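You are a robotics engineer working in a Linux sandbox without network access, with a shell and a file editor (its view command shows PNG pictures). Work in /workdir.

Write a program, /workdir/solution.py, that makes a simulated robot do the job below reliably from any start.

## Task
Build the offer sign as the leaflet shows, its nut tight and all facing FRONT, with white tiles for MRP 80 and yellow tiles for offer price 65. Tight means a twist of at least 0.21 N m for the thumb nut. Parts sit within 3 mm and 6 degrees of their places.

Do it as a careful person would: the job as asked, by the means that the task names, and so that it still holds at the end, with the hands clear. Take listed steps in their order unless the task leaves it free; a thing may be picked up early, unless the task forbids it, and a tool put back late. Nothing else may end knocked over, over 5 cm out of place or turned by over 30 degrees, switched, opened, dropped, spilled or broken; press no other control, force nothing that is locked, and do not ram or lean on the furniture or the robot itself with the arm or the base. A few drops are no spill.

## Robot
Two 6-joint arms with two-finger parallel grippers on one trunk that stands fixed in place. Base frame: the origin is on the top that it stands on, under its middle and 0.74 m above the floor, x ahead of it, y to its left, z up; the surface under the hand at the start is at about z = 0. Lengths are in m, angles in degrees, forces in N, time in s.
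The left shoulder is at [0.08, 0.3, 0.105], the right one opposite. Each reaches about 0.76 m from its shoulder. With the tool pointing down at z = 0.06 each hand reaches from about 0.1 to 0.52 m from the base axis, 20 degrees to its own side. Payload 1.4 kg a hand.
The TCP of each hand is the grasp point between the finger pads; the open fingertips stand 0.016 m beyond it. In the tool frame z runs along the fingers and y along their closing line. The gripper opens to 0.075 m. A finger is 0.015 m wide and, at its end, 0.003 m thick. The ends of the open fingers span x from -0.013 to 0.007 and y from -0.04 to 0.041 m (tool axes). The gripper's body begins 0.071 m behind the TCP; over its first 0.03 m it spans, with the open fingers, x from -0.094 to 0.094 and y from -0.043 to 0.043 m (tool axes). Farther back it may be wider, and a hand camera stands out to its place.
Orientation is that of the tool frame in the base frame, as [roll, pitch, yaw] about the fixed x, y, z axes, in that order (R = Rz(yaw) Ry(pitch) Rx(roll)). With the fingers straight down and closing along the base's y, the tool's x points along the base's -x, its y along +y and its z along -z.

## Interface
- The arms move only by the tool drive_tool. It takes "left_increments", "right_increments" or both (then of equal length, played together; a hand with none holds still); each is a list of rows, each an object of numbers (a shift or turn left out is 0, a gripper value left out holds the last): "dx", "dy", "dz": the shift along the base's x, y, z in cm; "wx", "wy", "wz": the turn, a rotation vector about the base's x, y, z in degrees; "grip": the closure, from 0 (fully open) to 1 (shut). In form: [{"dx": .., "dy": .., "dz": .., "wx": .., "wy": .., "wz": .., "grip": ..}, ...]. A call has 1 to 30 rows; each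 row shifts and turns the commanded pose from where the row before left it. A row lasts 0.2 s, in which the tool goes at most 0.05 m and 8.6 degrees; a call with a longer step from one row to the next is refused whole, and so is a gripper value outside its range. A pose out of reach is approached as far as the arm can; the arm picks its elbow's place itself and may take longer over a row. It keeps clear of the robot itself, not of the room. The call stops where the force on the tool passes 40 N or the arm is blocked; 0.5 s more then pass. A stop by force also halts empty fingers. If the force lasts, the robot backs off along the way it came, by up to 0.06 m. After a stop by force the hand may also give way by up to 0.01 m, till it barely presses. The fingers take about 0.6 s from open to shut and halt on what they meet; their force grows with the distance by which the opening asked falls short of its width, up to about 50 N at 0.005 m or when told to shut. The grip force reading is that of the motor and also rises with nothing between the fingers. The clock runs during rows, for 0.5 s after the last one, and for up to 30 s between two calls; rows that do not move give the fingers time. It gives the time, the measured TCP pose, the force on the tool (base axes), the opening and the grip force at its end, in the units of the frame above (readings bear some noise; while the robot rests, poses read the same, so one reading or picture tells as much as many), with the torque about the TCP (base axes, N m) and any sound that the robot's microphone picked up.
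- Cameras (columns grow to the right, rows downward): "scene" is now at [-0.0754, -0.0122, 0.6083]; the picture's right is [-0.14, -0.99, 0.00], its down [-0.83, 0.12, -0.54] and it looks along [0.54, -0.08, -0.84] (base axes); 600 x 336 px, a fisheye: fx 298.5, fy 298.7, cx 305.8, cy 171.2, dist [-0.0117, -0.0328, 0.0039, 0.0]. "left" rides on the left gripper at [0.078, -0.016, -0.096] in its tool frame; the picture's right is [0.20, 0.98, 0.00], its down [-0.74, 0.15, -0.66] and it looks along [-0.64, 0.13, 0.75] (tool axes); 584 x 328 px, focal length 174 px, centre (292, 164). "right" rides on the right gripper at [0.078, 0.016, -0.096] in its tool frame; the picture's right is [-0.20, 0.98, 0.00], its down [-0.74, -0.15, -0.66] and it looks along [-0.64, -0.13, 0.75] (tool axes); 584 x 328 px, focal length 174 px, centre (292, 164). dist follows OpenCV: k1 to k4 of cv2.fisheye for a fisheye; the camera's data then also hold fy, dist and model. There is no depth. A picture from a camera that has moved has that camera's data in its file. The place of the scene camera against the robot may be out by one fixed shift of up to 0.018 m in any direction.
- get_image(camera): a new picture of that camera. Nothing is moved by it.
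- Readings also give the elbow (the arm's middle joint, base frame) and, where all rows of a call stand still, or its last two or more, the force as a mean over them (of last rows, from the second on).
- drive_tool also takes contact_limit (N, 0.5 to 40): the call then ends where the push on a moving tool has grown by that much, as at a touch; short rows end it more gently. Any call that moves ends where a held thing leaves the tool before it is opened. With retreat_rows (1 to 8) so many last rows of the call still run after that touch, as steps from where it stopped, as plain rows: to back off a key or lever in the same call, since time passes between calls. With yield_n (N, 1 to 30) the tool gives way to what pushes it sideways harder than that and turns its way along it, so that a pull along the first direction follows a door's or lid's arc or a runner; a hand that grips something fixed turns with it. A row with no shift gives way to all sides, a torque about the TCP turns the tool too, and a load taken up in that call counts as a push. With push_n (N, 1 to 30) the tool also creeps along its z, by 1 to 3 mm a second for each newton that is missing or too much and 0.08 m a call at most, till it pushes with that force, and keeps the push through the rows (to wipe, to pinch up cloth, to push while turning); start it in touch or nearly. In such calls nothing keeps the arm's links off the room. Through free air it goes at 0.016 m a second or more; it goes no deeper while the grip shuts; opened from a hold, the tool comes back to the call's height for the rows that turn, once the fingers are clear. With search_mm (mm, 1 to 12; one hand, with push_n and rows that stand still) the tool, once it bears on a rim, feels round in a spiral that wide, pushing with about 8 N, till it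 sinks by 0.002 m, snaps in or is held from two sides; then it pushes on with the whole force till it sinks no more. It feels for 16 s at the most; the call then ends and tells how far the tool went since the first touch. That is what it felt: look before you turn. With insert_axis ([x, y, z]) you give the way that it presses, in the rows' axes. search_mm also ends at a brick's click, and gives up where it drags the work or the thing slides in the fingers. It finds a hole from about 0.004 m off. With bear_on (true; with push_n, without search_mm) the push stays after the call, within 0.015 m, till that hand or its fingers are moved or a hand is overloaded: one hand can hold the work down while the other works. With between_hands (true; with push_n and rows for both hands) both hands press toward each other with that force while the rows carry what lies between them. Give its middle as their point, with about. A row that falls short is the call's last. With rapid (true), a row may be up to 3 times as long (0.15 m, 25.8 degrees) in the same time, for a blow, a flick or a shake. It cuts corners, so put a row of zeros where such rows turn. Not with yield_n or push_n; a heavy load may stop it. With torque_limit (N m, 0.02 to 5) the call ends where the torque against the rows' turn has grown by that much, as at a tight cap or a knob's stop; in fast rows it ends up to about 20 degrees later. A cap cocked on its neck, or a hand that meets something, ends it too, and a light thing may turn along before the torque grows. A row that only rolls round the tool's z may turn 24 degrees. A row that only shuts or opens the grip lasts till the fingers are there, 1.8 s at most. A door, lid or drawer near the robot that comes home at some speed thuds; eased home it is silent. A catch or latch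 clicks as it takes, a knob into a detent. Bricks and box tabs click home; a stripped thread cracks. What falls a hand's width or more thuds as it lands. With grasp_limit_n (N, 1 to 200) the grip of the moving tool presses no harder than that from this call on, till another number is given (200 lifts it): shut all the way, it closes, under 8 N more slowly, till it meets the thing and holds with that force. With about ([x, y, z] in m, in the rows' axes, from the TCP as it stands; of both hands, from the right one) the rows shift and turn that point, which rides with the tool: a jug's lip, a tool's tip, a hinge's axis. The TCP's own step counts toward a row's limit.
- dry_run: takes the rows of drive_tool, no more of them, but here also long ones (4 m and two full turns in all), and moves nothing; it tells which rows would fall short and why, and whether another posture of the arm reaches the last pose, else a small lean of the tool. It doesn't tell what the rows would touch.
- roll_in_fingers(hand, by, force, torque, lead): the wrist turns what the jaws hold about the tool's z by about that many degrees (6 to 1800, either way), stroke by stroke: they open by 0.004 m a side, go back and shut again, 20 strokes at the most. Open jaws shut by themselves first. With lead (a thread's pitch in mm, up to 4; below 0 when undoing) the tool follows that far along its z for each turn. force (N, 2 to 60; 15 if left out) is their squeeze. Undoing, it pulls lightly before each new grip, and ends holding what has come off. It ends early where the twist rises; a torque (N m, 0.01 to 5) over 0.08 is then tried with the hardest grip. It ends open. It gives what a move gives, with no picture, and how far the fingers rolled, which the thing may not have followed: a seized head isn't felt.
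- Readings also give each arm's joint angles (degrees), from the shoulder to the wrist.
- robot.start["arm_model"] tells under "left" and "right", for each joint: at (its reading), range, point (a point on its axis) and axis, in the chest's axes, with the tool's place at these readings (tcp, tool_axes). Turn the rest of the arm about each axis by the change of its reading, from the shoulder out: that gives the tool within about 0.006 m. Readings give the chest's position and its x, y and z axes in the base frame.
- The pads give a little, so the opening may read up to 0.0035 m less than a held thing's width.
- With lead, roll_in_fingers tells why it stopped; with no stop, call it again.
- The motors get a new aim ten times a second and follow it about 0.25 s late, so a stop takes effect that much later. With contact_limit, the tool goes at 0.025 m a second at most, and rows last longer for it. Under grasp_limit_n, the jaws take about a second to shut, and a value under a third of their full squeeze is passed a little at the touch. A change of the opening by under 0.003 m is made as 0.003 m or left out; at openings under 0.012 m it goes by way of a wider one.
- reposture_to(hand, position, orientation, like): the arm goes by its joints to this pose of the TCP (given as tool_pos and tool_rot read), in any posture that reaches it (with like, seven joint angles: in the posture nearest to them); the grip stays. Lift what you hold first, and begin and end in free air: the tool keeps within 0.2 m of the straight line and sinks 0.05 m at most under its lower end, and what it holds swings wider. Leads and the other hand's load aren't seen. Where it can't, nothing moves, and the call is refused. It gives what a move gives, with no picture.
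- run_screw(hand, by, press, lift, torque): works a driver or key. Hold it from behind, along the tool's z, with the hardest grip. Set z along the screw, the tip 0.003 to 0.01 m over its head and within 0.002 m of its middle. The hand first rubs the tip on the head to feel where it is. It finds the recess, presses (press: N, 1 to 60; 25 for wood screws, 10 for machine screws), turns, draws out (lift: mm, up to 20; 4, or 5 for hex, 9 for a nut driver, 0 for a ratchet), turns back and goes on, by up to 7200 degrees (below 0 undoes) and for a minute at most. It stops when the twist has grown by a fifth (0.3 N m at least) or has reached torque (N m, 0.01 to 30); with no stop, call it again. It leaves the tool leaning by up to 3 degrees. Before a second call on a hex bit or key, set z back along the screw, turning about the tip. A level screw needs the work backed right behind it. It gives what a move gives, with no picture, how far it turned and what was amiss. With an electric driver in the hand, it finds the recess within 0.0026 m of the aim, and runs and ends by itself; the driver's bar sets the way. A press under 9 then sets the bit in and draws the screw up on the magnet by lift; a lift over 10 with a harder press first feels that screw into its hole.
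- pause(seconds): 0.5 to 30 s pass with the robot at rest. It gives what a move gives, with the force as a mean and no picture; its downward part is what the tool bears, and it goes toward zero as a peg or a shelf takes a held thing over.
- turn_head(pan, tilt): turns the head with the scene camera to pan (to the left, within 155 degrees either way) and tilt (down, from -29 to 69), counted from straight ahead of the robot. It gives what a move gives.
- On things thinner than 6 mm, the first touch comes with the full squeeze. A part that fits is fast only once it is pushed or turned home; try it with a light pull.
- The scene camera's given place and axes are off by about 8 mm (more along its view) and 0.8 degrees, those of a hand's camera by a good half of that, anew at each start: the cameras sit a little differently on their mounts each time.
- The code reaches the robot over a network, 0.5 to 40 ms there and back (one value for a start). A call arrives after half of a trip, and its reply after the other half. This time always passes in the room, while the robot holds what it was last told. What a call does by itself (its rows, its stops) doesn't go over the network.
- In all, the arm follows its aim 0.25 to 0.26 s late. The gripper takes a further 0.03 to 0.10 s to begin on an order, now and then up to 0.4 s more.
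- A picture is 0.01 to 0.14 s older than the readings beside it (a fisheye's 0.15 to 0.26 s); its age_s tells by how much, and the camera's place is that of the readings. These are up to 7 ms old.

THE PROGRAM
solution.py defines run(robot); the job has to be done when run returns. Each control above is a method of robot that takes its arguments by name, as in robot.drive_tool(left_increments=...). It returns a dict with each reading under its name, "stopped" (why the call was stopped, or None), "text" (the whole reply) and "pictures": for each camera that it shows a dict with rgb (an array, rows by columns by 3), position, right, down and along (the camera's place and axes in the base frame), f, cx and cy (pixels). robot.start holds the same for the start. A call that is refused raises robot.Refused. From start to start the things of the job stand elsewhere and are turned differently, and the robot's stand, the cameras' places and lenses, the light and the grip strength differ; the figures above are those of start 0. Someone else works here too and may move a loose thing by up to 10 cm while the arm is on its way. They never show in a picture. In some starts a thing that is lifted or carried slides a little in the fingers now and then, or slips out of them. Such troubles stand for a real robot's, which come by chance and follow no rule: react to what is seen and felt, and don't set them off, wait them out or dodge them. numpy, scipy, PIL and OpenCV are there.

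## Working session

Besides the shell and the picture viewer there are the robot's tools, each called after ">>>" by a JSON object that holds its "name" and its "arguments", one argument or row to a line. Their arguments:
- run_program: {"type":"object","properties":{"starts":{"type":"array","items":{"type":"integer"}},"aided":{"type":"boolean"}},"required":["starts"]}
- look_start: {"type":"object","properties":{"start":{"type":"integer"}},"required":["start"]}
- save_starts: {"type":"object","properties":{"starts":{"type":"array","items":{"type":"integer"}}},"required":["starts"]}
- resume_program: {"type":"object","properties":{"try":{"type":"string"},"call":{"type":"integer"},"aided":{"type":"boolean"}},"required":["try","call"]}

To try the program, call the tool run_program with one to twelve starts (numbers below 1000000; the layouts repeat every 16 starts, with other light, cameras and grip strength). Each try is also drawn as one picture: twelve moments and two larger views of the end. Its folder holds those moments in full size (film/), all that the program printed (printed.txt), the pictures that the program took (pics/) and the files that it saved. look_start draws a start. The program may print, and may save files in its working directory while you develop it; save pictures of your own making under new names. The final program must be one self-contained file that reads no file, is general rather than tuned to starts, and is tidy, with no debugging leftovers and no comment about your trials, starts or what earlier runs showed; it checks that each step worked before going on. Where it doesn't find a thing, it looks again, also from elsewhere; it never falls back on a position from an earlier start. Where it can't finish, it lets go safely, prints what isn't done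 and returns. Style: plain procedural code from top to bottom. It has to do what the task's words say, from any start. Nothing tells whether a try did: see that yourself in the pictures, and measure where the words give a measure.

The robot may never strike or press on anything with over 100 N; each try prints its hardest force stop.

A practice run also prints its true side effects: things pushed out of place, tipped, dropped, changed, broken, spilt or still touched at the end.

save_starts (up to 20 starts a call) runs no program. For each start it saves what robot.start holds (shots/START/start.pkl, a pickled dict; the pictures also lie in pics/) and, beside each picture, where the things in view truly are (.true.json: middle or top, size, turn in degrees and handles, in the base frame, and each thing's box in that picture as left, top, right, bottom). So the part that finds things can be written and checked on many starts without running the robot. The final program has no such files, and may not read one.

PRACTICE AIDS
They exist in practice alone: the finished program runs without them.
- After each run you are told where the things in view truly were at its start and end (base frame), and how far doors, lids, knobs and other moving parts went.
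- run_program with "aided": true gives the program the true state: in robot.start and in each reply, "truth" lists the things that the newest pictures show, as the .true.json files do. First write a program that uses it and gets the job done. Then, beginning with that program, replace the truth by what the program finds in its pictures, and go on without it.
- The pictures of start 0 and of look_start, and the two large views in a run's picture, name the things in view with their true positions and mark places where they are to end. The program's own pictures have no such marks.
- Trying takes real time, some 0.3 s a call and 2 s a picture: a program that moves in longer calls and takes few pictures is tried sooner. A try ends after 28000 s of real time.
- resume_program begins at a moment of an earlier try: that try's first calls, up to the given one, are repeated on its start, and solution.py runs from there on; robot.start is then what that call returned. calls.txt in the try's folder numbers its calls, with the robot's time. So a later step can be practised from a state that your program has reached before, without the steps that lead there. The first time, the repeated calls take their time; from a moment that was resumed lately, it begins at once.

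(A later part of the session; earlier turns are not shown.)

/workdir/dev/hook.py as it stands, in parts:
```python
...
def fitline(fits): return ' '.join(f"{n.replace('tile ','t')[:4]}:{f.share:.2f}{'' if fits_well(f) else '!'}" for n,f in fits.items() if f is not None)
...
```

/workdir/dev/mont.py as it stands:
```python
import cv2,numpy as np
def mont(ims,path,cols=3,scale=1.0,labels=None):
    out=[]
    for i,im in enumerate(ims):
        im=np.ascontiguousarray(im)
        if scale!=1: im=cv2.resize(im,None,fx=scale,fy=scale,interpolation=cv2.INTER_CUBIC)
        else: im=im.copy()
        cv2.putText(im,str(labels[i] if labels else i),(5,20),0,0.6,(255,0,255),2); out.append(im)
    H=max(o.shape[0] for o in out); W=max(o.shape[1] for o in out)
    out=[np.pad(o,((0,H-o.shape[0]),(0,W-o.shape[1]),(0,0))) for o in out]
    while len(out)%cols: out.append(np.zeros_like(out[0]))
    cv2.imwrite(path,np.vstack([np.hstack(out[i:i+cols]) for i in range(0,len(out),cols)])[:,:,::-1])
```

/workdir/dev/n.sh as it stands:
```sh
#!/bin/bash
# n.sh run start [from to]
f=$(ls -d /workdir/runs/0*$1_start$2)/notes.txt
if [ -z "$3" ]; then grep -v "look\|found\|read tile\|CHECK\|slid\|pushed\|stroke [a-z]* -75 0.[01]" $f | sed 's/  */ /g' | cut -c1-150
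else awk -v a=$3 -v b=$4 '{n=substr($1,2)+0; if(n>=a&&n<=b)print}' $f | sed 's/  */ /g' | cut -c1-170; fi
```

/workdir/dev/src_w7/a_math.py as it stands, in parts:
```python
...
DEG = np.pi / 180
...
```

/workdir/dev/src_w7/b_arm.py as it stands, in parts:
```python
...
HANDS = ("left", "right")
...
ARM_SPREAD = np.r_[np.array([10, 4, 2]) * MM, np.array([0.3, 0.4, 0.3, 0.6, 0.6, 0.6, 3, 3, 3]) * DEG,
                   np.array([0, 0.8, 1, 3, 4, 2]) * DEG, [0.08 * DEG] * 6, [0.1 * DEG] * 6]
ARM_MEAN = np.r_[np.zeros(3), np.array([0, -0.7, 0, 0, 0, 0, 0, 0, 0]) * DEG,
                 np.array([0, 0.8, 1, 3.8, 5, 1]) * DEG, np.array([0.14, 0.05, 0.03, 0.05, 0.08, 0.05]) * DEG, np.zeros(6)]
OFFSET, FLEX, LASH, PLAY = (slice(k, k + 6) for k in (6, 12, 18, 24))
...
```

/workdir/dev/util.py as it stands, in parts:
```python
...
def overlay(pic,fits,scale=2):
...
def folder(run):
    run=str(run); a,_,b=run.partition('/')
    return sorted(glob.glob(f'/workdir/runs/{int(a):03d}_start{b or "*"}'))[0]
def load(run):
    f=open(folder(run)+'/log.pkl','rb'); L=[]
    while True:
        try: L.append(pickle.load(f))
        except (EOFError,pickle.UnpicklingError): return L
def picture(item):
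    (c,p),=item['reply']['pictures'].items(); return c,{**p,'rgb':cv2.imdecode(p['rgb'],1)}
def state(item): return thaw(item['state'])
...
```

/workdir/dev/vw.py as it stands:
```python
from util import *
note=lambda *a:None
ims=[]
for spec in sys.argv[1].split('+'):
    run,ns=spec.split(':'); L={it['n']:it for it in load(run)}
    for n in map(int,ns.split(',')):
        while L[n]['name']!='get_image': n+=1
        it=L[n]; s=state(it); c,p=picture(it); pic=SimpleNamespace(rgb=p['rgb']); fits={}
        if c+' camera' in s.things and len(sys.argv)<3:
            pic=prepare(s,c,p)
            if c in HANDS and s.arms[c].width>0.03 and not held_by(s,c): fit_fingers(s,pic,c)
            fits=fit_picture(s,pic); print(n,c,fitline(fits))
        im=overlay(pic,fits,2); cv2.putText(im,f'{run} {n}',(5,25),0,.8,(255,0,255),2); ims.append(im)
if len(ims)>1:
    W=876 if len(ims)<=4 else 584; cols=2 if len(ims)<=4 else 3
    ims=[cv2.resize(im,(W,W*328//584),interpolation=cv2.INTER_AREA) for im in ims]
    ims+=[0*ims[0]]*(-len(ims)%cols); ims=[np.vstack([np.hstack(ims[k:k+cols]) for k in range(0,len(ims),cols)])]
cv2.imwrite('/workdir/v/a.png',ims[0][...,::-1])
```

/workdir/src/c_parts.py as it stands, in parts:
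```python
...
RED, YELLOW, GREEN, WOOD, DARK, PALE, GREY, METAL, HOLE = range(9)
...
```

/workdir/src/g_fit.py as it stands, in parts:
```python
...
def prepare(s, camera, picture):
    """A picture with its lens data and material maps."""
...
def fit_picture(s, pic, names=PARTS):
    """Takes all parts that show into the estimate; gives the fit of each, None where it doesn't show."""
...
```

View /workdir/v/a.png

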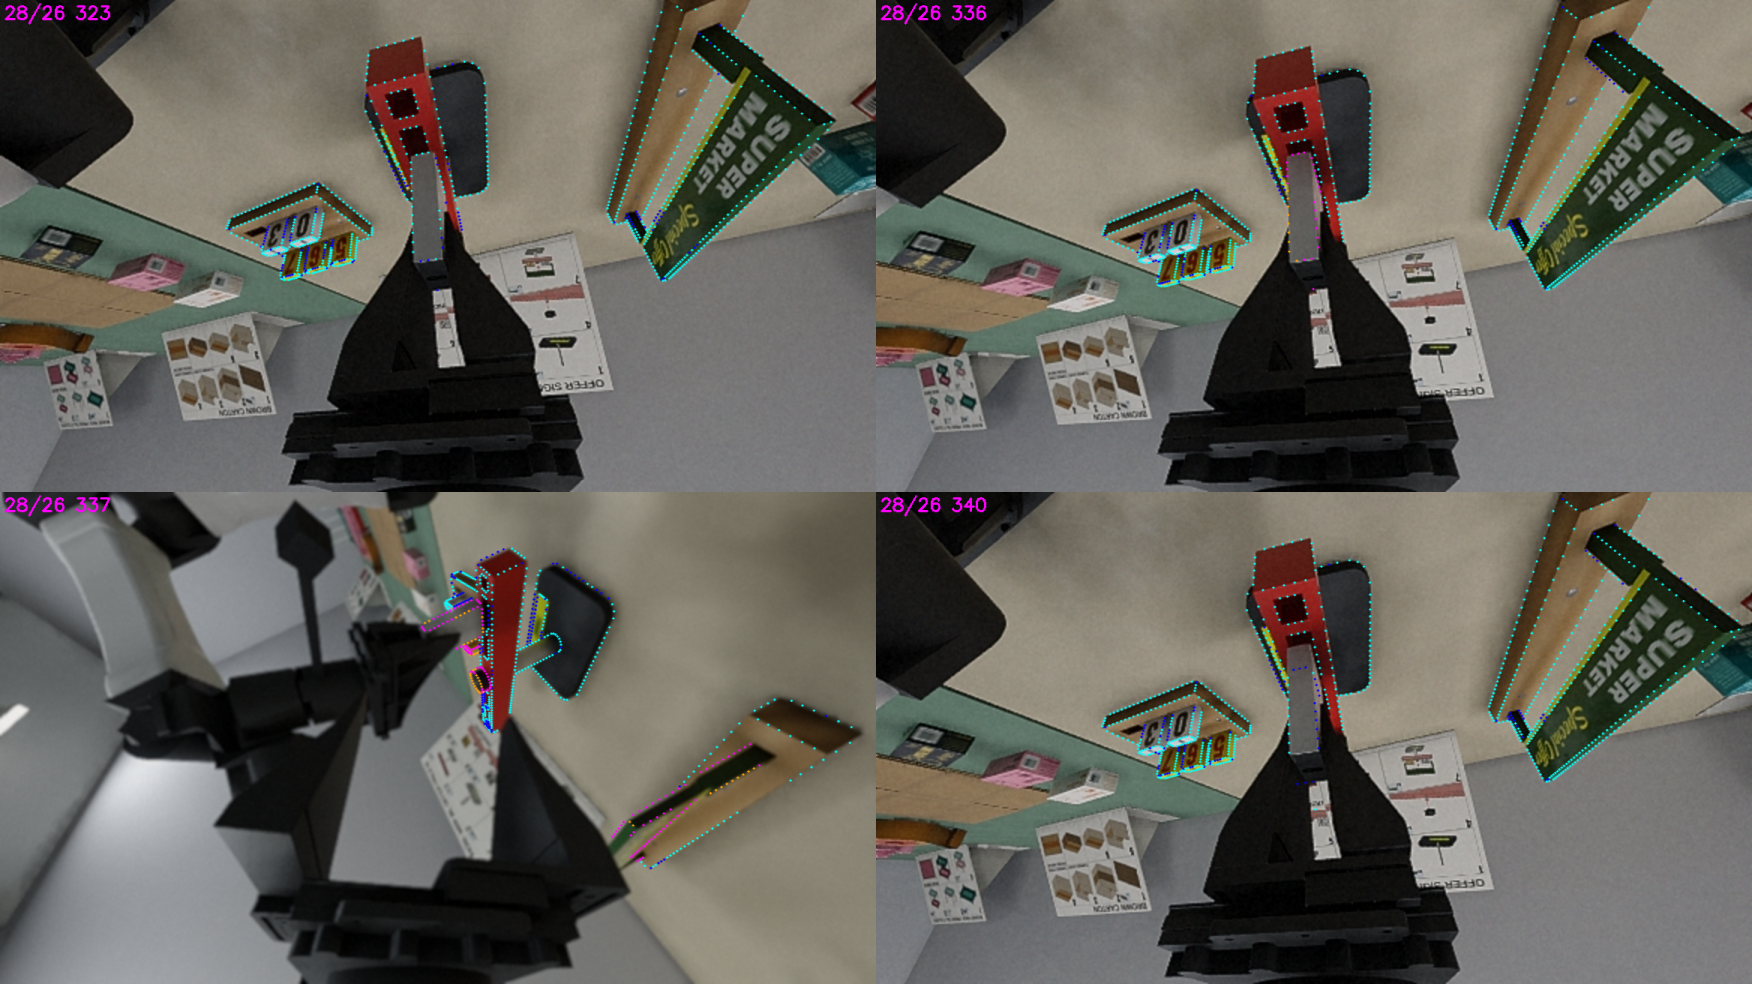

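```bash
cd /workdir/dev; cat ../src/e_pic.py; cat > t5.py <<'E'
from util import *
note=lambda *a:None
L={it['n']:it for it in load('28/26')}; ims=[]
for n in (323,336):
    it=L[n]; s=state(it); c,p=picture(it); pic=prepare(s,c,p); fits=fit_picture(s,pic); print(pic.table, pic.rgb[130,285], pic.rgb[110,285])
    f=fits['tile 2']; print(f.share,f.edges.border.sum(),f.found.sum(),len(f.found))
    im=overlay(pic,{'t':f},6)[70*6:200*6,250*6:320*6]; ims.append(im)
    m=cv2.resize((pic.maps[70:200,250:320,PALE]*255).astype(np.uint8),None,fx=6,fy=6,interpolation=cv2.INTER_NEAREST); ims.append(np.dstack([m]*3))
cv2.imwrite('/workdir/v/a.png',np.hstack(ims)[...,::-1])
E
python t5.py
```

```text
from d_hand import *
# ---------------------------------------------------------------- pictures

EDGE_BIAS = 0.2  # pixels by which blur moves an edge toward its darker side


def project(pic, points):
    """Pixels of points given in the camera's frame."""
    x, y, z = np.moveaxis(points, -1, 0)
    if pic.dist is None:
        scale = 1 / np.maximum(z, MM)
    else:
        radius = np.hypot(x, y) + 1e-12
        angle = np.arctan2(radius, z)
        scale = angle * np.polyval(pic.dist, angle ** 2) / radius
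    return np.stack([x * scale, y * scale], -1) * pic.focal + pic.centre


def sight_lines(pic, pixels):
    """Directions, in the camera's frame, in which the pixels look."""
    flat = (pixels - pic.centre) / pic.focal
    if pic.dist is None:
        return np.concatenate([flat, np.ones_like(flat[..., :1])], -1)
    angle = radius = np.linalg.norm(flat, axis=-1, keepdims=True) + 1e-12
    for _ in range(8):
        angle = radius / np.polyval(pic.dist, angle ** 2)
    return np.concatenate([flat * np.sin(angle) / radius, np.cos(angle)], -1)


def sample(image, pixels):
    pixels = pixels.astype(np.float32)
    return cv2.remap(image, pixels[..., 0], pixels[..., 1], cv2.INTER_LINEAR, borderMode=cv2.BORDER_REPLICATE)


def in_frame(pic, points, margin=3):
    pixels = project(pic, points)
    return (points[..., 2] > 0.02) & (pixels > margin).all(-1) & (pixels < pic.size - 1 - margin).all(-1)


def table_colour(pic, eye):
    """Colour of the bare table top, or None where too little of it shows."""
    rows, columns = np.mgrid[2:pic.size[1]:5, 2:pic.size[0]:5]
    lines = sight_lines(pic, np.stack([columns, rows], -1)) @ eye[:3, :3].T
    spots = eye[:3, 3] - lines * eye[2, 3] / np.minimum(lines[..., 2:], -0.001)
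    colours = pic.rgb[rows, columns]
    bright = colours.max(-1)
    bare = (np.abs(spots[..., :2] - [0.26, 0]) < [0.26, 0.42]).all(-1) & (bright > 80) & (colours.min(-1) > 0.68 * bright)
    return np.median(colours[bare], 0) if bare.sum() > 150 else None


def material_maps(colours):
    """Likeness to each material of colours that are given relative to the table top's."""
    r, g, b = np.moveaxis(colours, -1, 0)
    top = colours.max(-1)
    r_g, g_b, r_b = (r - g) / (top + 0.06), (g - b) / (top + 0.06), (r - b) / (top + 0.06)
    maps = np.ones(top.shape + (8,), np.float32)
    maps[..., RED] = ramp(r_g, 0.22, 0.42) * ramp(g_b, 0.17, 0.08)
    maps[..., YELLOW] = ramp(np.minimum(r_b, g_b), 0.35, 0.55) * ramp(r_g, 0.2, 0.1) * ramp(top, 0.25, 0.4)
    maps[..., GREEN] = ramp(-r_g, 0.03, 0.11) * ramp(g_b, 0.05, 0.15) * ramp(top, 0.85, 0.65)
    maps[..., WOOD] = ramp(r_b, 0.12, 0.25) * ramp(r_g, 0.05, 0.12) * ramp(r_g, 0.45, 0.35) * ramp(g_b, 0.03, 0.08)
    maps[..., DARK] = ramp(top, 0.72, 0.48) * ramp(np.maximum(r_b, g_b), 0.2, 0.08)
    maps[..., GREY] = ramp(np.maximum(r_b, g_b), 0.02, -0.08) * ramp(top, 0.12, 0.25)
    maps[..., PALE] = maps[..., GREY] * ramp(top, 0.45, 0.7)
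    return maps


def facing_edges(part, eye):
    """The part's edges that face an eye in its frame: point, tangent, material on the left and on the right.

    The right material is -1 on the part's outline, where something else lies behind the edge.
    """
    edges = part.edges
    view = eye - edges[:, :3]
    view /= np.linalg.norm(view, axis=1, keepdims=True)
    left, right = (edges[:, 6:9] * view).sum(1), (edges[:, 9:12] * view).sum(1)
    left_seen, right_seen, rim = left > 0.02, right > 0.02, edges[:, 13] == HOLE
    crease = (np.minimum(left, right) > 0.1) & (part.creases | (edges[:, 12] != edges[:, 13]))
    keep = np.where(rim, left > 0.15, (left_seen != right_seen) | crease)
    rows = [np.c_[edges[:, :3], edges[:, 3:6] * np.where(left_seen, 1, -1)[:, None],
                  np.where(left_seen, edges[:, 12], edges[:, 13]), np.where(crease | rim, edges[:, 13], -1)][keep]]
    distance = np.hypot(eye[0], eye[1])
    for radius, low, high, material, count in part.rods:
        for side in (-1, 1) if distance > 1.2 * radius else ():
            angle = np.arctan2(eye[1], eye[0]) + side * np.arccos(radius / distance)
            rows += [[radius * np.cos(angle), radius * np.sin(angle), z, 0, 0, side, material, -1]
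                     for z in np.linspace(low, high, count + 2)[1:-1]]
    return np.vstack(rows)


def hides(solids, eye, points, grow):
    """Which of the points the solids hide from the eye, all in one frame; eyes and points broadcast."""
    hidden = False
    for planes in (body.planes for body in solids):
        rate = (points - eye) @ planes[:, :3].T + 1e-12
        crossing = (grow - planes[:, 3] - eye @ planes[:, :3].T) / rate
        enter, leave = np.where(rate < 0, crossing, 0).max(-1), np.where(rate > 0, crossing, 1).min(-1)
        hidden = hidden | (np.maximum(enter, 0) < np.minimum(leave, 1))
    return hidden


def find_edges(pic, edges, spread):
    """Looks along each edge sample's normal for the step that suits its materials: offset and trust."""
    reach = int(5 * max(0.8, spread.max())) + 5
    steps = np.arange(-reach, reach + 1) * 0.5
    at = edges.pixel[:, None] + steps[:, None] * edges.normal[:, None]
    along = edges.normal[:, None, ::-1] * [1, -1]
    colours = sum(sample(pic.rgb, at + k * along) for k in (-1, 0, 1)) / 3
    maps = np.concatenate([sample(pic.maps[..., :4], at), sample(pic.maps[..., 4:], at)], -1)
    each = np.arange(len(at))
    left, right = maps[each, :, edges.left], maps[each, :, np.minimum(edges.right, METAL)]
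    change = colours[:, 6:-4] - colours[:, 4:-6]
    strength = np.linalg.norm(change, axis=2)
    beyond = np.select(
        [edges.right[:, None] == HOLE, edges.right[:, None] >= 0, edges.left[:, None] >= GREY],
        [change[..., 0] < 0, np.maximum(right[:, 9:-1], right[:, 8:-2]), 1.0],
        1 - 0.85 * np.minimum(left[:, 9:-1], left[:, 8:-2]))
    trust = np.maximum(left[:, 1:-9], left[:, 2:-8]) * beyond * strength / (strength + 14)
    trust[:, 1:-1] *= (strength[:, 1:-1] >= strength[:, :-2]) & (strength[:, 1:-1] > strength[:, 2:])
    trust[:, [0, -1]] = 0
    strongest = cv2.dilate(strength, np.ones((1, 9), np.uint8)) + 1e-6
    rank = trust * (strength / strongest) ** 2 * np.exp(-0.5 * (steps[5:-5] / spread[:, None]) ** 2)
    best = np.clip(rank.argmax(1), 1, rank.shape[1] - 2)
    a, b, c = (strength[each, best + k] for k in (-1, 0, 1))
    offset = steps[5:-5][best] + 0.25 * np.clip((a - c) / np.minimum(a - 2 * b + c, -1e-6), -1, 1)
    offset += EDGE_BIAS * np.sign(change[each, best].sum(1))
    return offset, trust[each, best] * (rank[each, best] > 0.01)

[138. 130. 116.] [88. 87. 84.] [83. 81. 77.]
0.8333333333333334 24 24 32
[146. 138. 123.] [94. 91. 88.] [84. 74. 70.]
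0.3333333333333333 24 9 33
```

View /workdir/v/a.png

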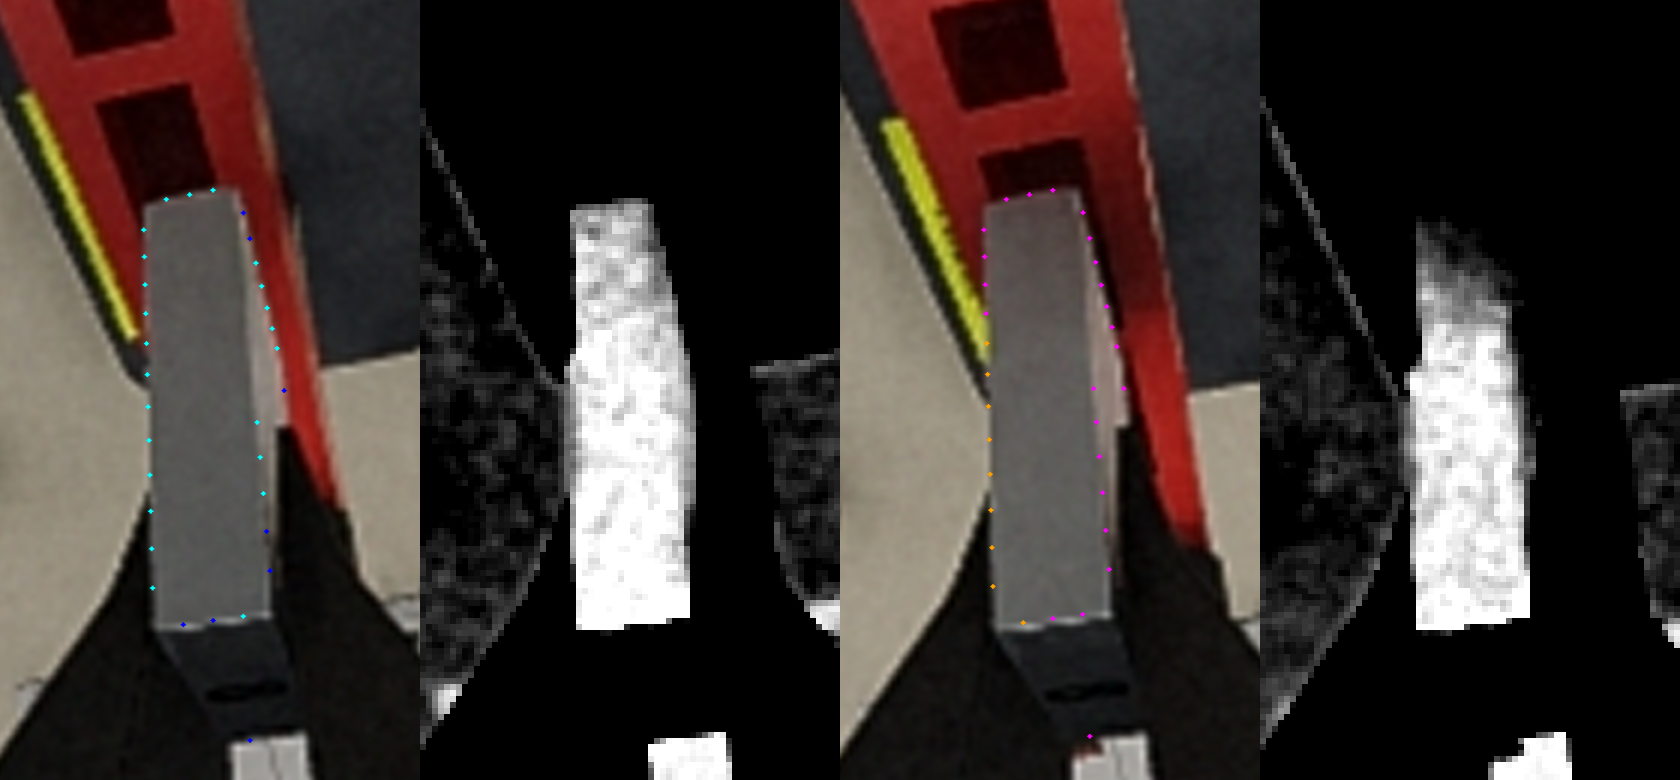

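```bash
cd /workdir/dev; cat > t6.py <<'E'
from util import *
for run,ns in (('28/26',(323,341,389,451,514,949,1100,1413,1900)),('28/6',(300,600,900)),('28/24',(300,600,800)),('28/3',(700,)),('28/4',(600,)),('28/15',(500,))):
    L=[it for it in load(run) if it['state']]
    for n in ns:
        it=[i for i in L if i['n']<=n][-1]; s=state(it)
        for h in HANDS if n==ns[-1] else ('right',):
            a=s.arms[h]; print(run,it['n'],h[0],'lash',(a.errors[LASH]/DEG).round(2),'z',((a.errors-ARM_MEAN)/np.maximum(ARM_SPREAD,1e-9))[:18].round(0).astype(int),'band',(np.diff(a.sticks,axis=0)[0]/2/DEG).round(1))
E
python t6.py | cut -c1-200
```

```text
28/26 323 r lash [0.12 0.03 0.01 0.02 0.1  0.06] z [-1  0 -1  0 -1  0  0  1  0 -1  0 -2  0  0  0  1  0  0] band [0.3 0.7 0.8 0.8 0.6 0.7]
28/26 341 r lash [0.11 0.02 0.01 0.02 0.1  0.06] z [-1  0 -1  0 -1  0  0  1  0 -1  0 -2  0  0  0  1  0  0] band [0.3 0.6 0.9 0.8 0.6 0.7]
28/26 389 r lash [0.09 0.02 0.01 0.01 0.1  0.04] z [-1  0 -1  0 -1  0  0  0  0 -1  0 -2  0  0  0  1  0  0] band [0.6 0.6 0.9 0.7 1.7 0.7]
28/26 451 r lash [0.1  0.04 0.01 0.02 0.08 0.05] z [-1  0 -1  0 -2  0  0  0  0 -1  0 -2  0  0  0  1  1  0] band [0.7 1.  1.2 0.7 2.8 0.9]
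28/26 514 r lash [ 0.1   0.04 -0.01  0.03  0.11  0.05] z [-1  0 -1  0 -2  0  0  0  0 -1  0 -2  0  0  0  1  0  0] band [0.5 0.9 1.2 0.7 3.5 0.6]
28/26 949 r lash [0.11 0.03 0.   0.03 0.08 0.04] z [-1  0 -1  0 -2  0  0  0  0 -1  0 -2  0  0  0  1  0  0] band [0.3 0.4 1.1 0.7 2.2 0.6]
28/26 1094 r lash [0.11 0.03 0.   0.03 0.08 0.05] z [-1  0 -1  0 -2  0  0  1 -1 -1  0 -2  0  0  0  1  0  0] band [0.3 0.6 0.9 0.5 1.  0.6]
28/26 1412 r lash [0.11 0.02 0.   0.02 0.07 0.04] z [-1  0  0  0 -2  0  0  1  0 -1  0 -2  0  0  0  1  0  0] band [0.5 0.5 0.9 0.7 0.8 0.5]
28/26 1897 l lash [ 0.11  0.02 -0.01  0.    0.03  0.01] z [ 0  1  1  0 -1  0  1  1 -1  0  0 -1  0  1  0  0  1  0] band [0.3 0.8 0.7 0.8 0.5 0.5]
28/26 1897 r lash [0.11 0.02 0.   0.02 0.07 0.04] z [-1  0  0  0 -2  0  0  1  0 -1  0 -2  0  0  0  1  0  0] band [0.3 0.4 1.  0.8 0.8 0.5]
28/6 300 r lash [ 0.08  0.08 -0.    0.07  0.09  0.09] z [-1  0  0  1 -1  0  1  0 -1 -1  1 -1  0  0  0  0  0  0] band [0.5 0.8 0.7 0.8 0.7 0.5]
28/6 600 r lash [ 0.1   0.04 -0.02  0.06  0.09  0.09] z [-1  0  0  1 -1  0  1  1 -1 -1  1 -1  0  1  0  0  0  0] band [0.5 0.8 0.8 0.8 0.7 0.6]
28/6 900 l lash [0.14 0.03 0.   0.02 0.06 0.02] z [ 0  0  0  0 -2  0 -1  1  0  0  0 -2  0  0  0  0  1  0] band [0.4 0.5 0.9 0.8 0.4 0.4]
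28/6 900 r lash [ 0.09  0.05 -0.01  0.04  0.09  0.07] z [-1  0  1  1 -1  1  1  0  0 -1  1 -1  0  1  0  0  0  0] band [0.5 0.8 0.8 0.8 0.7 0.6]
28/24 292 r lash [ 0.1   0.05 -0.02  0.04  0.08  0.06] z [-1  0 -1  0 -1  0  0  0  0  0  0  1  0  0  0  0  0  0] band [0.6 0.7 0.7 1.1 0.5 0.4]
28/24 597 r lash [ 0.12  0.04 -0.01  0.03  0.08  0.05] z [-1  0 -1  0 -1  0  0  0  0  0  0  1  0  0  0  0  1  0] band [0.7 0.8 0.7 1.2 0.5 0.4]
28/24 676 l lash [0.15 0.05 0.01 0.03 0.07 0.04] z [ 1 -1 -1  0 -1  0 -1  0 -1  1 -1  1  0  1  0  1  1  0] band [0.4 0.9 1.4 1.2 0.7 0.5]
28/24 676 r lash [ 0.11  0.03 -0.    0.03  0.08  0.06] z [-1  0 -1  0 -1  0  0  0  0  0  0  1  0  1  0  0  1  0] band [0.7 0.8 0.7 1.2 0.5 0.4]
28/3 513 l lash [0.16 0.04 0.03 0.04 0.07 0.04] z [ 0  0 -1  0 -1  0  0  0 -1  0  0  0  0  1  0  0  0  0] band [0.3 0.9 0.7 0.8 0.6 0.4]
28/3 513 r lash [0.15 0.04 0.04 0.05 0.05 0.05] z [ 0  0 -1 -1  0  0  0  0 -1 -1  0 -1  0  0 -1  0  1  0] band [0.3 0.4 0.8 0.7 0.5 0.2]
28/4 599 l lash [0.12 0.01 0.02 0.01 0.01 0.06] z [ 0 -1  0  0 -1  0  1  0  0  0  0  0  0  0  0  0  1  0] band [0.3 0.8 0.7 0.7 0.6 0.6]
28/4 599 r lash [0.13 0.03 0.01 0.06 0.09 0.05] z [ 0  1 -1  0 -1  0  0  0 -1  0  0 -2  0  1 -1  0  1  0] band [0.4 0.8 0.8 1.1 1.3 0.6]
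28/15 500 l lash [ 0.08  0.02 -0.01 -0.01  0.07  0.02] z [-2  1  1  0  2  0  0 -1  0 -2  0  0  0  0 -1 -1  1  0] band [0.3 0.8 0.7 0.8 0.5 0.5]
28/15 500 r lash [0.11 0.03 0.01 0.03 0.07 0.04] z [ 2 -1 -1 -1 -1  0  0  1 -1  0 -1  1  0  0  0  0  0  0] band [0.4 0.7 0.9 0.5 0.5 0.5]
```

```bash
cd /workdir/dev; ./n.sh 28 26 1089 1260 | cut -c1-120 | head -50; python vw.py 28/26:1337,1338,1442,1443
```

```text
#1089 1099s look scene foot:0.74 rail:0.70 rack:0.97 stan:0.86 nut:0.92
#1089 1099s PICK header right 0.818 [-50. 0. 95. 0. -42. 0.]
#1091 1101s look right foot:0.94 rail:0.99 stan:0.53 head:0.49 t3:1.00 t4:1.00
#1093 1103s look right foot:0.69 rail:1.00 stan:0.80 head:0.46 t3:1.00 t4:1.00
#1094 1104s look scene foot:0.65 rail:0.76 rack:0.88 stan:0.82
#1106 1109s lifted right F=[-5.1 -9.5 -5.4] T=[0.1, 0.03, -0.08] w=7.4
#1108 1113s look right foot:1.00 rail:0.85 rack:0.98 stan:1.00 head:0.51 nut:0.78 t0:1.00 t1:0.69 t2:0.75 t3:0.91 t4:0.3
#1110 1118s look right foot:1.00 rail:0.83 rack:0.98 stan:1.00 head:0.48 nut:0.78 t0:0.80 t1:0.69 t2:0.42! t3:0.74 t4:0.
#1111 1118s look left foot:0.84 rail:0.96 rack:0.67 head:0.80 nut:0.60 colu:0.68 t0:0.76 t1:0.42! t3:0.94 t4:0.89 t5:0.8
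#1123 1125s look right foot:1.00 rail:0.87 rack:0.98 stan:1.00 head:0.47 nut:0.73 t0:1.00 t1:0.77 t2:0.42! t3:1.00 t4:0.
#1124 1126s look left foot:0.83 rail:0.93 rack:0.67 head:0.75 nut:0.60 colu:0.70 t0:0.70 t1:0.49 t3:0.91 t4:0.94 t5:0.89
#1124 1126s lined header [ 0.1 0.3 -1.4 1.3 0. -0.2] err [-2.6 -1.2 -0.4 -0.1]
#1135 1132s look right foot:1.00 rail:0.87 rack:1.00 stan:1.00 head:0.42! nut:0.75 t0:0.92 t1:0.73 t2:0.50 t4:0.60 t5:1.
#1136 1133s look left foot:0.81 rail:0.97 rack:0.72 head:0.73 nut:0.54 colu:0.68 t0:0.81 t1:0.35! t3:1.00 t4:1.00 t5:0.8
#1137 1134s look right foot:1.00 rail:0.87 rack:1.00 stan:1.00 head:0.48 nut:0.75 t0:0.92 t1:0.85 t2:0.33! t4:0.60 t5:1.
#1138 1135s look left foot:0.83 rail:0.97 rack:0.74 head:0.78 nut:0.48 colu:0.76 t0:0.81 t1:0.39! t3:0.96 t4:0.95 t5:0.8
#1138 1135s lined header [ 0.5 0.4 -0.6 1.9 -0.2 0.1] err [-1.2 -0.1 0.5 0.1]
#1149 1141s look right foot:1.00 rail:0.86 rack:0.98 stan:1.00 head:0.41! nut:0.83 t0:1.00 t1:0.81 t2:0.27! t4:0.64 t5:0
#1150 1141s look left foot:0.86 rail:0.97 rack:0.75 head:0.75 nut:0.55 colu:0.81 t0:0.60 t1:0.55 t3:0.93 t4:1.00 t5:0.85
#1151 1142s look right foot:1.00 rail:0.86 rack:1.00 stan:1.00 head:0.41! nut:0.81 t0:1.00 t1:0.81 t2:0.27! t4:0.64 t5:0
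#1152 1143s look left foot:0.86 rail:0.97 rack:0.81 head:0.80 nut:0.51 colu:0.81 t0:0.69 t1:0.42! t3:0.96 t4:1.00 t5:0.8
#1153 1144s look right foot:1.00 rail:0.86 rack:1.00 stan:0.97 head:0.41! nut:0.92 t0:1.00 t1:0.81 t2:0.27! t3:1.00 t4:0
#1154 1145s look left foot:0.84 rail:0.97 rack:0.75 head:0.85 nut:0.51 colu:0.81 t0:0.69 t1:0.42! t3:0.96 t4:0.95 t5:0.8
#1154 1145s lined header [ 1.3 1.7 -1.9 2.5 -0.6 -0.3] err [-1.2 0.1 -0.8 -0.2]
#1165 1152s look right foot:1.00 rail:0.90 rack:1.00 stan:1.00 head:0.43! nut:0.78 t0:1.00 t1:0.85 t2:0.27! t3:0.88 t4:0
#1166 1153s look left foot:0.87 rail:0.98 rack:0.87 head:0.81 nut:0.52 colu:0.74 t0:0.78 t1:0.47 t3:1.00 t4:0.95 t5:0.88
#1166 1153s lined header [ 0.4 -0.2 -0.4 1.4 -0.1 -0.4] err [-1.5 -1.7 -1.3 -1.3]
#1174 1157s CHECKPOINT der0
#1175 1158s dip right [ 3.1 0.8 -1.9 0.4 -0.1 -0.2] F=[-2.4 -0.8 -0.1] T=[-0.08, -0.09, 0.02] w=7.4
#1176 1159s look left foot:0.85 rail:0.97 rack:0.83 head:0.86 nut:0.52 colu:0.68 t0:0.82 t1:0.47 t3:0.93 t4:0.95 t5:0.91
#1176 1159s NOT IN header [-2.18 -1.81]
#1185 1164s look right foot:1.00 rail:0.93 rack:1.00 stan:1.00 head:0.39! nut:0.82 t0:0.92 t1:0.70 t2:0.36! t3:1.00 t4:0
#1186 1165s look left foot:0.84 rail:0.95 rack:0.78 head:0.80 nut:0.52 colu:0.70 t0:0.87 t1:0.47 t3:0.98 t4:0.94 t5:0.89
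#1187 1166s look right foot:1.00 rail:0.96 rack:1.00 stan:1.00 head:0.38! nut:0.73 t0:0.83 t1:0.70 t2:0.27! t3:1.00 t4:0
#1188 1167s look left foot:0.85 rail:0.98 rack:0.78 head:0.80 nut:0.56 colu:0.85 t0:0.79 t1:0.56 t3:1.00 t4:0.89 t5:0.89
#1189 1168s look right foot:1.00 rail:0.93 rack:1.00 stan:1.00 head:0.40! nut:0.82 t0:0.83 t1:0.78 t2:0.27! t3:1.00 t4:0
#1190 1169s look left foot:0.84 rail:0.95 rack:0.78 head:0.80 nut:0.56 colu:0.74 t0:0.84 t1:0.38! t3:0.96 t4:0.94 t5:0.8
#1190 1169s lined header [-0.8 -1.3 1.2 -0.9 0.9 -0.3] err [-4.1 -5.6 -0.7 -1.3]
#1201 1175s look right foot:1.00 rail:0.87 rack:1.00 stan:1.00 head:0.31! nut:0.83 t0:1.00 t1:0.74 t2:0.27! t4:0.67 t5:0
#1202 1175s look left foot:0.83 rail:0.93 rack:0.78 head:0.86 nut:0.57 colu:0.70 t0:0.84 t1:0.38! t3:0.98 t4:0.93 t5:0.8
#1202 1175s lined header [ 0.1 -0.6 0.3 0.3 0.4 -0.3] err [-3.1 -4.1 -0.6 -2.3]
#1207 1178s look right foot:1.00 rail:0.90 rack:1.00 stan:1.00 head:0.32! nut:0.73 t0:1.00 t1:0.82 t2:0.27! t4:0.67 t5:0
#1208 1179s look left foot:0.84 rail:0.95 rack:0.78 head:0.84 nut:0.58 colu:0.77 t0:0.79 t1:0.45! t3:1.00 t4:0.95 t5:0.9
#1208 1179s lined header [ 0.4 -0.5 -0.1 -0.2 0.4 -0.2] err [-3.7 -5. -1. -2.1]
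#1216 1183s look right foot:1.00 rail:0.90 rack:1.00 stan:0.97 head:0.36! nut:0.82 t0:1.00 t1:0.78 t2:0.27! t4:0.80 t5:0
#1217 1184s look left foot:0.85 rail:0.95 rack:0.74 head:0.87 nut:0.58 colu:0.86 t0:0.79 t1:0.51 t3:0.96 t4:0.95 t5:0.91
#1217 1184s lined header [-0.2 -0.1 -0.3 -0.2 0.4 -0. ] err [-4.2 -5.5 -0.1 -2. ]
#1217 1184s CHECKPOINT der1
#1218 1185s dip right [ 1. 0.2 -1.8 -0.6 0.4 -0.2] F=[-3.6 -2.1 -0.4] T=[-0.01, -0.12, -0.03] w=7.4
#1219 1186s look left foot:0.86 rail:0.95 rack:0.72 head:0.90 nut:0.58 colu:0.76 t0:0.84 t1:0.26! t3:0.96 t4:1.00 t5:0.8
1337 right foot:1.00 rail:0.50 rack:0.98 stan:0.97 head:0.34! nut:0.73 t0:0.85 t1:0.77 t2:0.81 t3:1.00 t4:0.11! t5:1.00
1338 left foot:0.81 rail:1.00 head:0.63 nut:0.44! colu:0.70 t0:0.40! t2:0.81 t3:0.85 t4:0.68 t5:0.88
1442 right foot:0.92 rail:0.72 rack:1.00 stan:0.94 head:0.05! nut:0.82 t0:0.50 t1:0.77 t2:0.76 t3:1.00 t4:0.16! t5:1.00
1443 left foot:0.86 rail:1.00 rack:0.40! head:0.68 nut:0.57 colu:0.86 t0:0.76 t1:1.00 t2:0.79 t3:0.88 t4:0.47 t5:0.85
```

View /workdir/v/a.png

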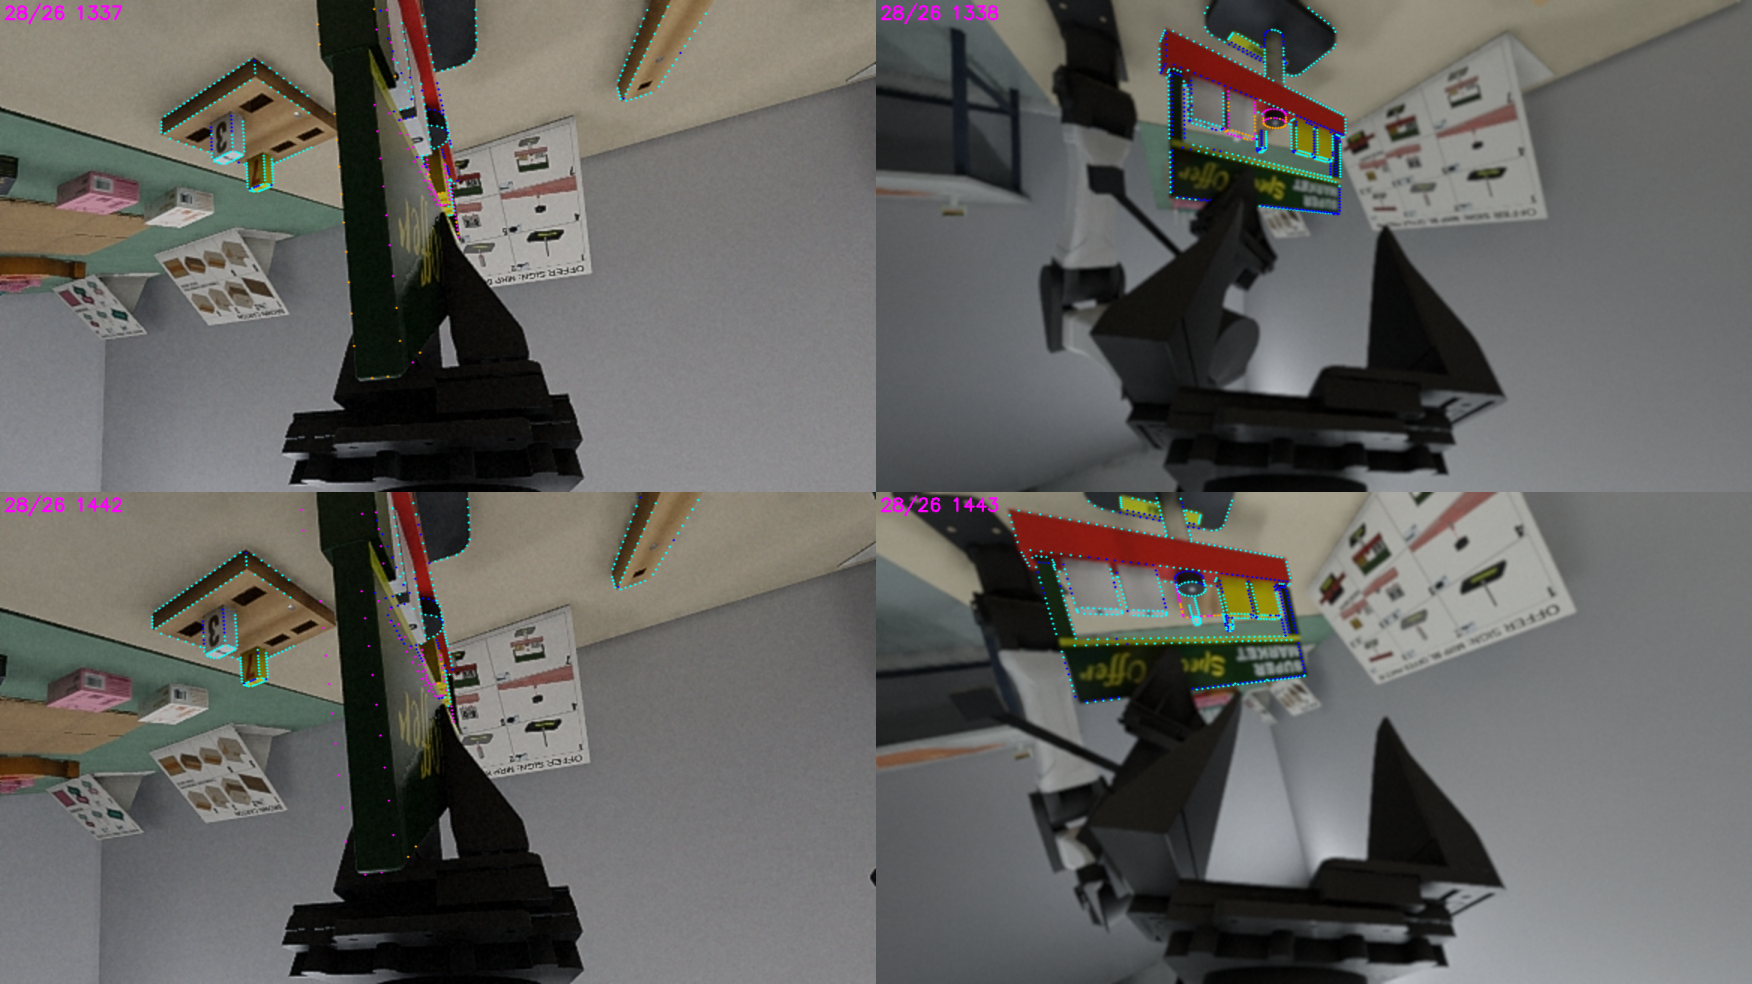

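```bash
cd /workdir/dev; sed -n 60,155p ../src/c_parts.py | cut -c1-170; python - <<'E'
import glob,re
for f in sorted(glob.glob('/workdir/runs/02[3-8]_*/notes.txt')):
    T=open(f).read()
    if 'PICK header' not in T: continue
    t=T[T.index('PICK header'):]
    hand=t.split()[2]
    own=[float(x) for x in re.findall(r'look %s.* head:([\d.]+)'%hand[:5],t)]
    oth=[float(x) for x in re.findall(r'look %s.* head:([\d.]+)'%{'left':'right','right':'left'}[hand],t)]
    import numpy as np
    print(f.split('/')[3],re.sub(' +',' ',t.split('\n')[0][12:]),'dips',t.count(' dip '),'own %.2f other %.2f'%(np.median(own[2:] or [0]),np.median(oth or [0])))
E
```

```text
    return solid([[x, y, z] for x, y in corners for z in (low, high)])


def box(x, width, depth, low, high):
    return prism(rectangle(x, 0, width, depth), low, high)


def cylinder(radius, low, high):
    return prism(apply(turn(2, np.arange(16) * np.pi / 8), radius * X)[:, :2], low, high)


def model(edges, solids=(), rods=(), creases=True):
    """Rods are upright cylinders on the part's axis: radius, bottom, top, material, samples."""
    solids = list(solids) + [cylinder(*rod[:3]) for rod in rods]
    return SimpleNamespace(edges=np.array(edges), solids=solids, rods=rods, creases=creases)


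def foot_model():
    x, y, radius, dark = 0.0614, 0.0364, 0.0182, (DARK, DARK)
    edges = outline(rectangle(0, -0.038, 0.09, 0.02), FOOT_TOP, Z, (YELLOW, DARK), (14, 6), printed=True)
    for normal, z in ((Z, 0.0155), (-Z, 0.0026)):
        for k, corner in enumerate(((x, y), (-x, y), (-x, -y), (x, -y))):
            edges += ring(np.r_[corner, z], radius, normal, 1, dark, 4, k * np.pi / 2, np.pi / 2)
        for out, half, far, count in ((X, y, x, 10), (-X, y, x, 10), (Y, x, y, 16), (-Y, x, y, 16)):
            along, middle = np.cross(normal, out) * half, out * (far + radius) + z * Z
            edges += line(middle - along, middle + along, normal, out, dark, count)
    plate = prism(np.vstack([rectangle(0, 0, 0.134, 0.109), rectangle(0, 0, 0.159, 0.084)]), 0.003, 0.0155)
    return model(edges, [plate], [(0.004, FOOT_TOP, ROD_TOP, METAL, 16)], creases=False)


def rail_model():
    edges = block(0, 0.276, 0.028, 0, RAIL_HEIGHT, RED, (40, 5, 5))
    for x in SLOT_X:
        edges += outline(rectangle(x, 0, 0.0376, 0.0136)[::-1], RAIL_HEIGHT, Z, (RED, HOLE), (6, 3))
    for x in (-LEG_X, LEG_X):
        edges += outline(rectangle(x, 0, 0.0136, 0.0136)[::-1], RAIL_HEIGHT, Z, (RED, HOLE), (3, 3))
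    edges += ring(RAIL_HEIGHT * Z, 0.0047, Z, -1, (RED, HOLE), 10)
    return model(edges, [box(0, 0.276, 0.028, 0, RAIL_HEIGHT)])


def header_model():
    low, stripe = 0.0708, 0.0765
    edges = block(0, 0.264, 0.008, stripe, HEADER_HEIGHT, GREEN, (40, 2, 9), bottom=False)
    for side in (-1, 1):
        face, along = side * 0.004 * Y, side * X
        edges += line(face - 0.13 * along + stripe * Z, face + 0.13 * along + stripe * Z,
                      side * Y, side * Y, (YELLOW, GREEN), 30)
        edges += line(face + 0.118 * along + low * Z, face - 0.118 * along + low * Z,
                      side * Y, -Z, (YELLOW, GREEN), 30)
        edges += block(side * LEG_X, 0.012, 0.012, 0.0008, low, GREEN, (3, 3, 14), top=False)
    legs = [box(side * LEG_X, 0.012, 0.012, 0, low) for side in (-1, 1)]
    return model(edges, [box(0, 0.264, 0.008, low, HEADER_HEIGHT)] + legs)


def column_model():
    top = COLUMN_HEIGHT * Z
    edges = ring(top, 0.013, Z, 1, (GREY, METAL), 24) + ring(top, 0.0045, Z, -1, (GREY, HOLE), 14)
    edges += ring(0 * Z, 0.013, -Z, 1, (METAL, METAL), 20)
    return model(edges, rods=[(0.013, 0, COLUMN_HEIGHT, METAL, 14)])


def nut_model():
    top = NUT_HEIGHT * Z
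    edges = ring(top, 0.0157, Z, 1, (DARK, DARK), 24) + ring(top, 0.0041, Z, -1, (DARK, HOLE), 10)
    edges += ring(0.004 * Z, 0.0157, -Z, 1, (DARK, DARK), 24)
    return model(edges, rods=[(0.0157, 0.004, NUT_HEIGHT, DARK, 3)])


def block_model(width, depth, height, material, counts, chamfer=0.0):
    return model(block(0, width, depth, chamfer, height, material, counts), [box(0, width, depth, 0, height)])


MODELS = {
    "foot": foot_model(), "rail": rail_model(), "header": header_model(),
    "column": column_model(), "nut": nut_model(),
    "white": block_model(0.036, 0.012, TILE_HEIGHT, PALE, (7, 3, 12), 0.003),
    "yellow": block_model(0.036, 0.012, TILE_HEIGHT, YELLOW, (7, 3, 12), 0.003),
    "rack": block_model(0.165, 0.115, RACK_TOP, WOOD, (20, 14, 4)),
    "stand": block_model(0.3, 0.04, STAND_TOP, WOOD, (30, 6, 4)),
}



def filled_rack():
    tiles = [(MODELS[kind], place) for _, kind, place in RIDERS["rack"]]
    return model(np.vstack([MODELS["rack"].edges] + [tile.edges + np.r_[place, np.zeros(11)] for tile, place in tiles]),
                 MODELS["rack"].solids + [solid(tile.solids[0].corners + place) for tile, place in tiles])


def filled_stand():
    """The header may lean either way, so it only counts for what it may hide."""
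    legs = [box(side * LEG_X, 0.016, 0.02, STAND_TOP, 0.08) for side in (-1, 1)]
    return model(MODELS["stand"].edges, MODELS["stand"].solids + legs + [box(0, 0.27, 0.024, 0.072, 0.14)])


AS_FOUND = {**MODELS, "rack": filled_rack(), "stand": filled_stand()}
023_start0 left 1 [-50. 0. 95. 0. -21. 0.] dips 1 own 0.64 other 0.00
023_start1 left 1 [-50. 0. 95. 0. -35. 0.] dips 1 own 0.74 other 0.69
023_start12 left 1 [-50. 0. 95. 0. -35. 0.] dips 1 own 0.55 other 0.96
023_start13 left 1 [ 0. 0. 108. 0. -21. 0.] dips 3 own 0.41 other 0.93
023_start2 left 0.811 [-50. 0. 95. 0. -42. 0.] dips 1 own 0.55 other 0.85
027_start11 right 0.815 [-50. 0. 95. 0. -42. 0.] dips 1 own 0.47 other 0.74
027_start14 left 1 [-50. 0. 108. 0. -21. 0.] dips 1 own 0.59 other 0.80
027_start17 left 0.761 [-50. 0. 95. 0. -35. 0.] dips 1 own 0.41 other 0.69
027_start5 left 0.681 [-50. 0. 95. 0. -42. 0.] dips 1 own 0.42 other 0.94
027_start8 left 1 [ 0. 0. 108. 0. -21. 0.] dips 4 own 0.42 other 0.88
027_start9 left 0.816 [-50. 0. 95. 0. -42. 0.] dips 1 own 0.57 other 0.81
028_start15 right 0.378 [-50. 0. 95. 0. -35. 0.] dips 1 own 0.54 other 0.89
028_start18 left 0.827 [-50. 0. 95. 0. -42. 0.] dips 1 own 0.36 other 0.63
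028_start24 left 1 [ 0. 0. 108. 0. -21. 0.] dips 1 own 0.58 other 0.87
028_start26 right 0.818 [-50. 0. 95. 0. -42. 0.] dips 22 own 0.33 other 0.76
028_start3 left 1 [-50. 0. 95. 0. -35. 0.] dips 1 own 0.54 other 0.89
028_start4 left 0.809 [-50. 0. 95. 0. -42. 0.] dips 1 own 0.45 other 0.90
028_start6 left 1 [ 0. 0. 108. 0. -21. 0.] dips 12 own 0.46 other 0.91
028_start7 left 1 [ 0. 0. 120. 0. -21. 0.] dips 2 own 0.39 other 0.94
```

```bash
cd /workdir/dev; for r in 028_start6 027_start8 023_start13 028_start18; do grep -A400 "PICK header" ../runs/$r/notes.txt | grep -m1 -B4 "lined" | cut -c1-30 | tr '\n' '|'; echo; done; cat > t7.py <<'E'
from util import *
import importlib
note=lambda *a:None
ims=[]
for run in sys.argv[1].split(','):
    T=open(folder(run)+'/notes.txt').read(); t=T[T.index('PICK header'):]; hand=t.split()[2]
    n=int(re.search(r'#(\d+) \S+ lined',t).group(1))
    it=[i for i in load(run) if i['state'] and i['n']<=n and i['args']['camera']==hand][-1]
    s=state(it); c,p=picture(it); pic=prepare(s,c,p); fits=fit_picture(s,pic); print(run,it['n'],fitline({'header':fits['header']}))
    im=overlay(pic,{'h':fits['header']},3)[:800,600:1150]; m=cv2.resize((pic.maps[...,GREEN]*255).astype(np.uint8),None,fx=3,fy=3)[:800,600:1150]
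    im=(255*(im/255.)**0.6).astype(np.uint8)
    ims.append(np.vstack([im,cv2.resize(np.dstack([m]*3),(550,400))]))
cv2.imwrite('/workdir/v/a.png',np.hstack(ims)[...,::-1])
E
python t7.py 28/6,27/8,28/18
```

```text
#619 732s    look left  foot:1|#620 732s    look right foot:0|#627 736s    look left  foot:1|#628 737s    look right foot:0|#628 737s lined header [-0.9  |
#697 782s    look left  foot:1|#698 783s    look right foot:0|#710 790s    look left  foot:0|#711 791s    look right foot:0|#711 791s lined header [ 0.7  |
#449 513s    look left  foot:1|#451 518s    look right foot:1|#463 527s    look left  foot:1|#464 528s    look right foot:1|#464 528s lined header [ 0.5 -|
#593 704s    look left  foot:1|#594 705s    look right foot:0|#606 711s    look left  foot:1|#607 712s    look right foot:0|#607 712s lined header [-0.3 -|
28/6 627 head:0.43!
27/8 710 head:0.48
28/18 606 head:0.28!
```

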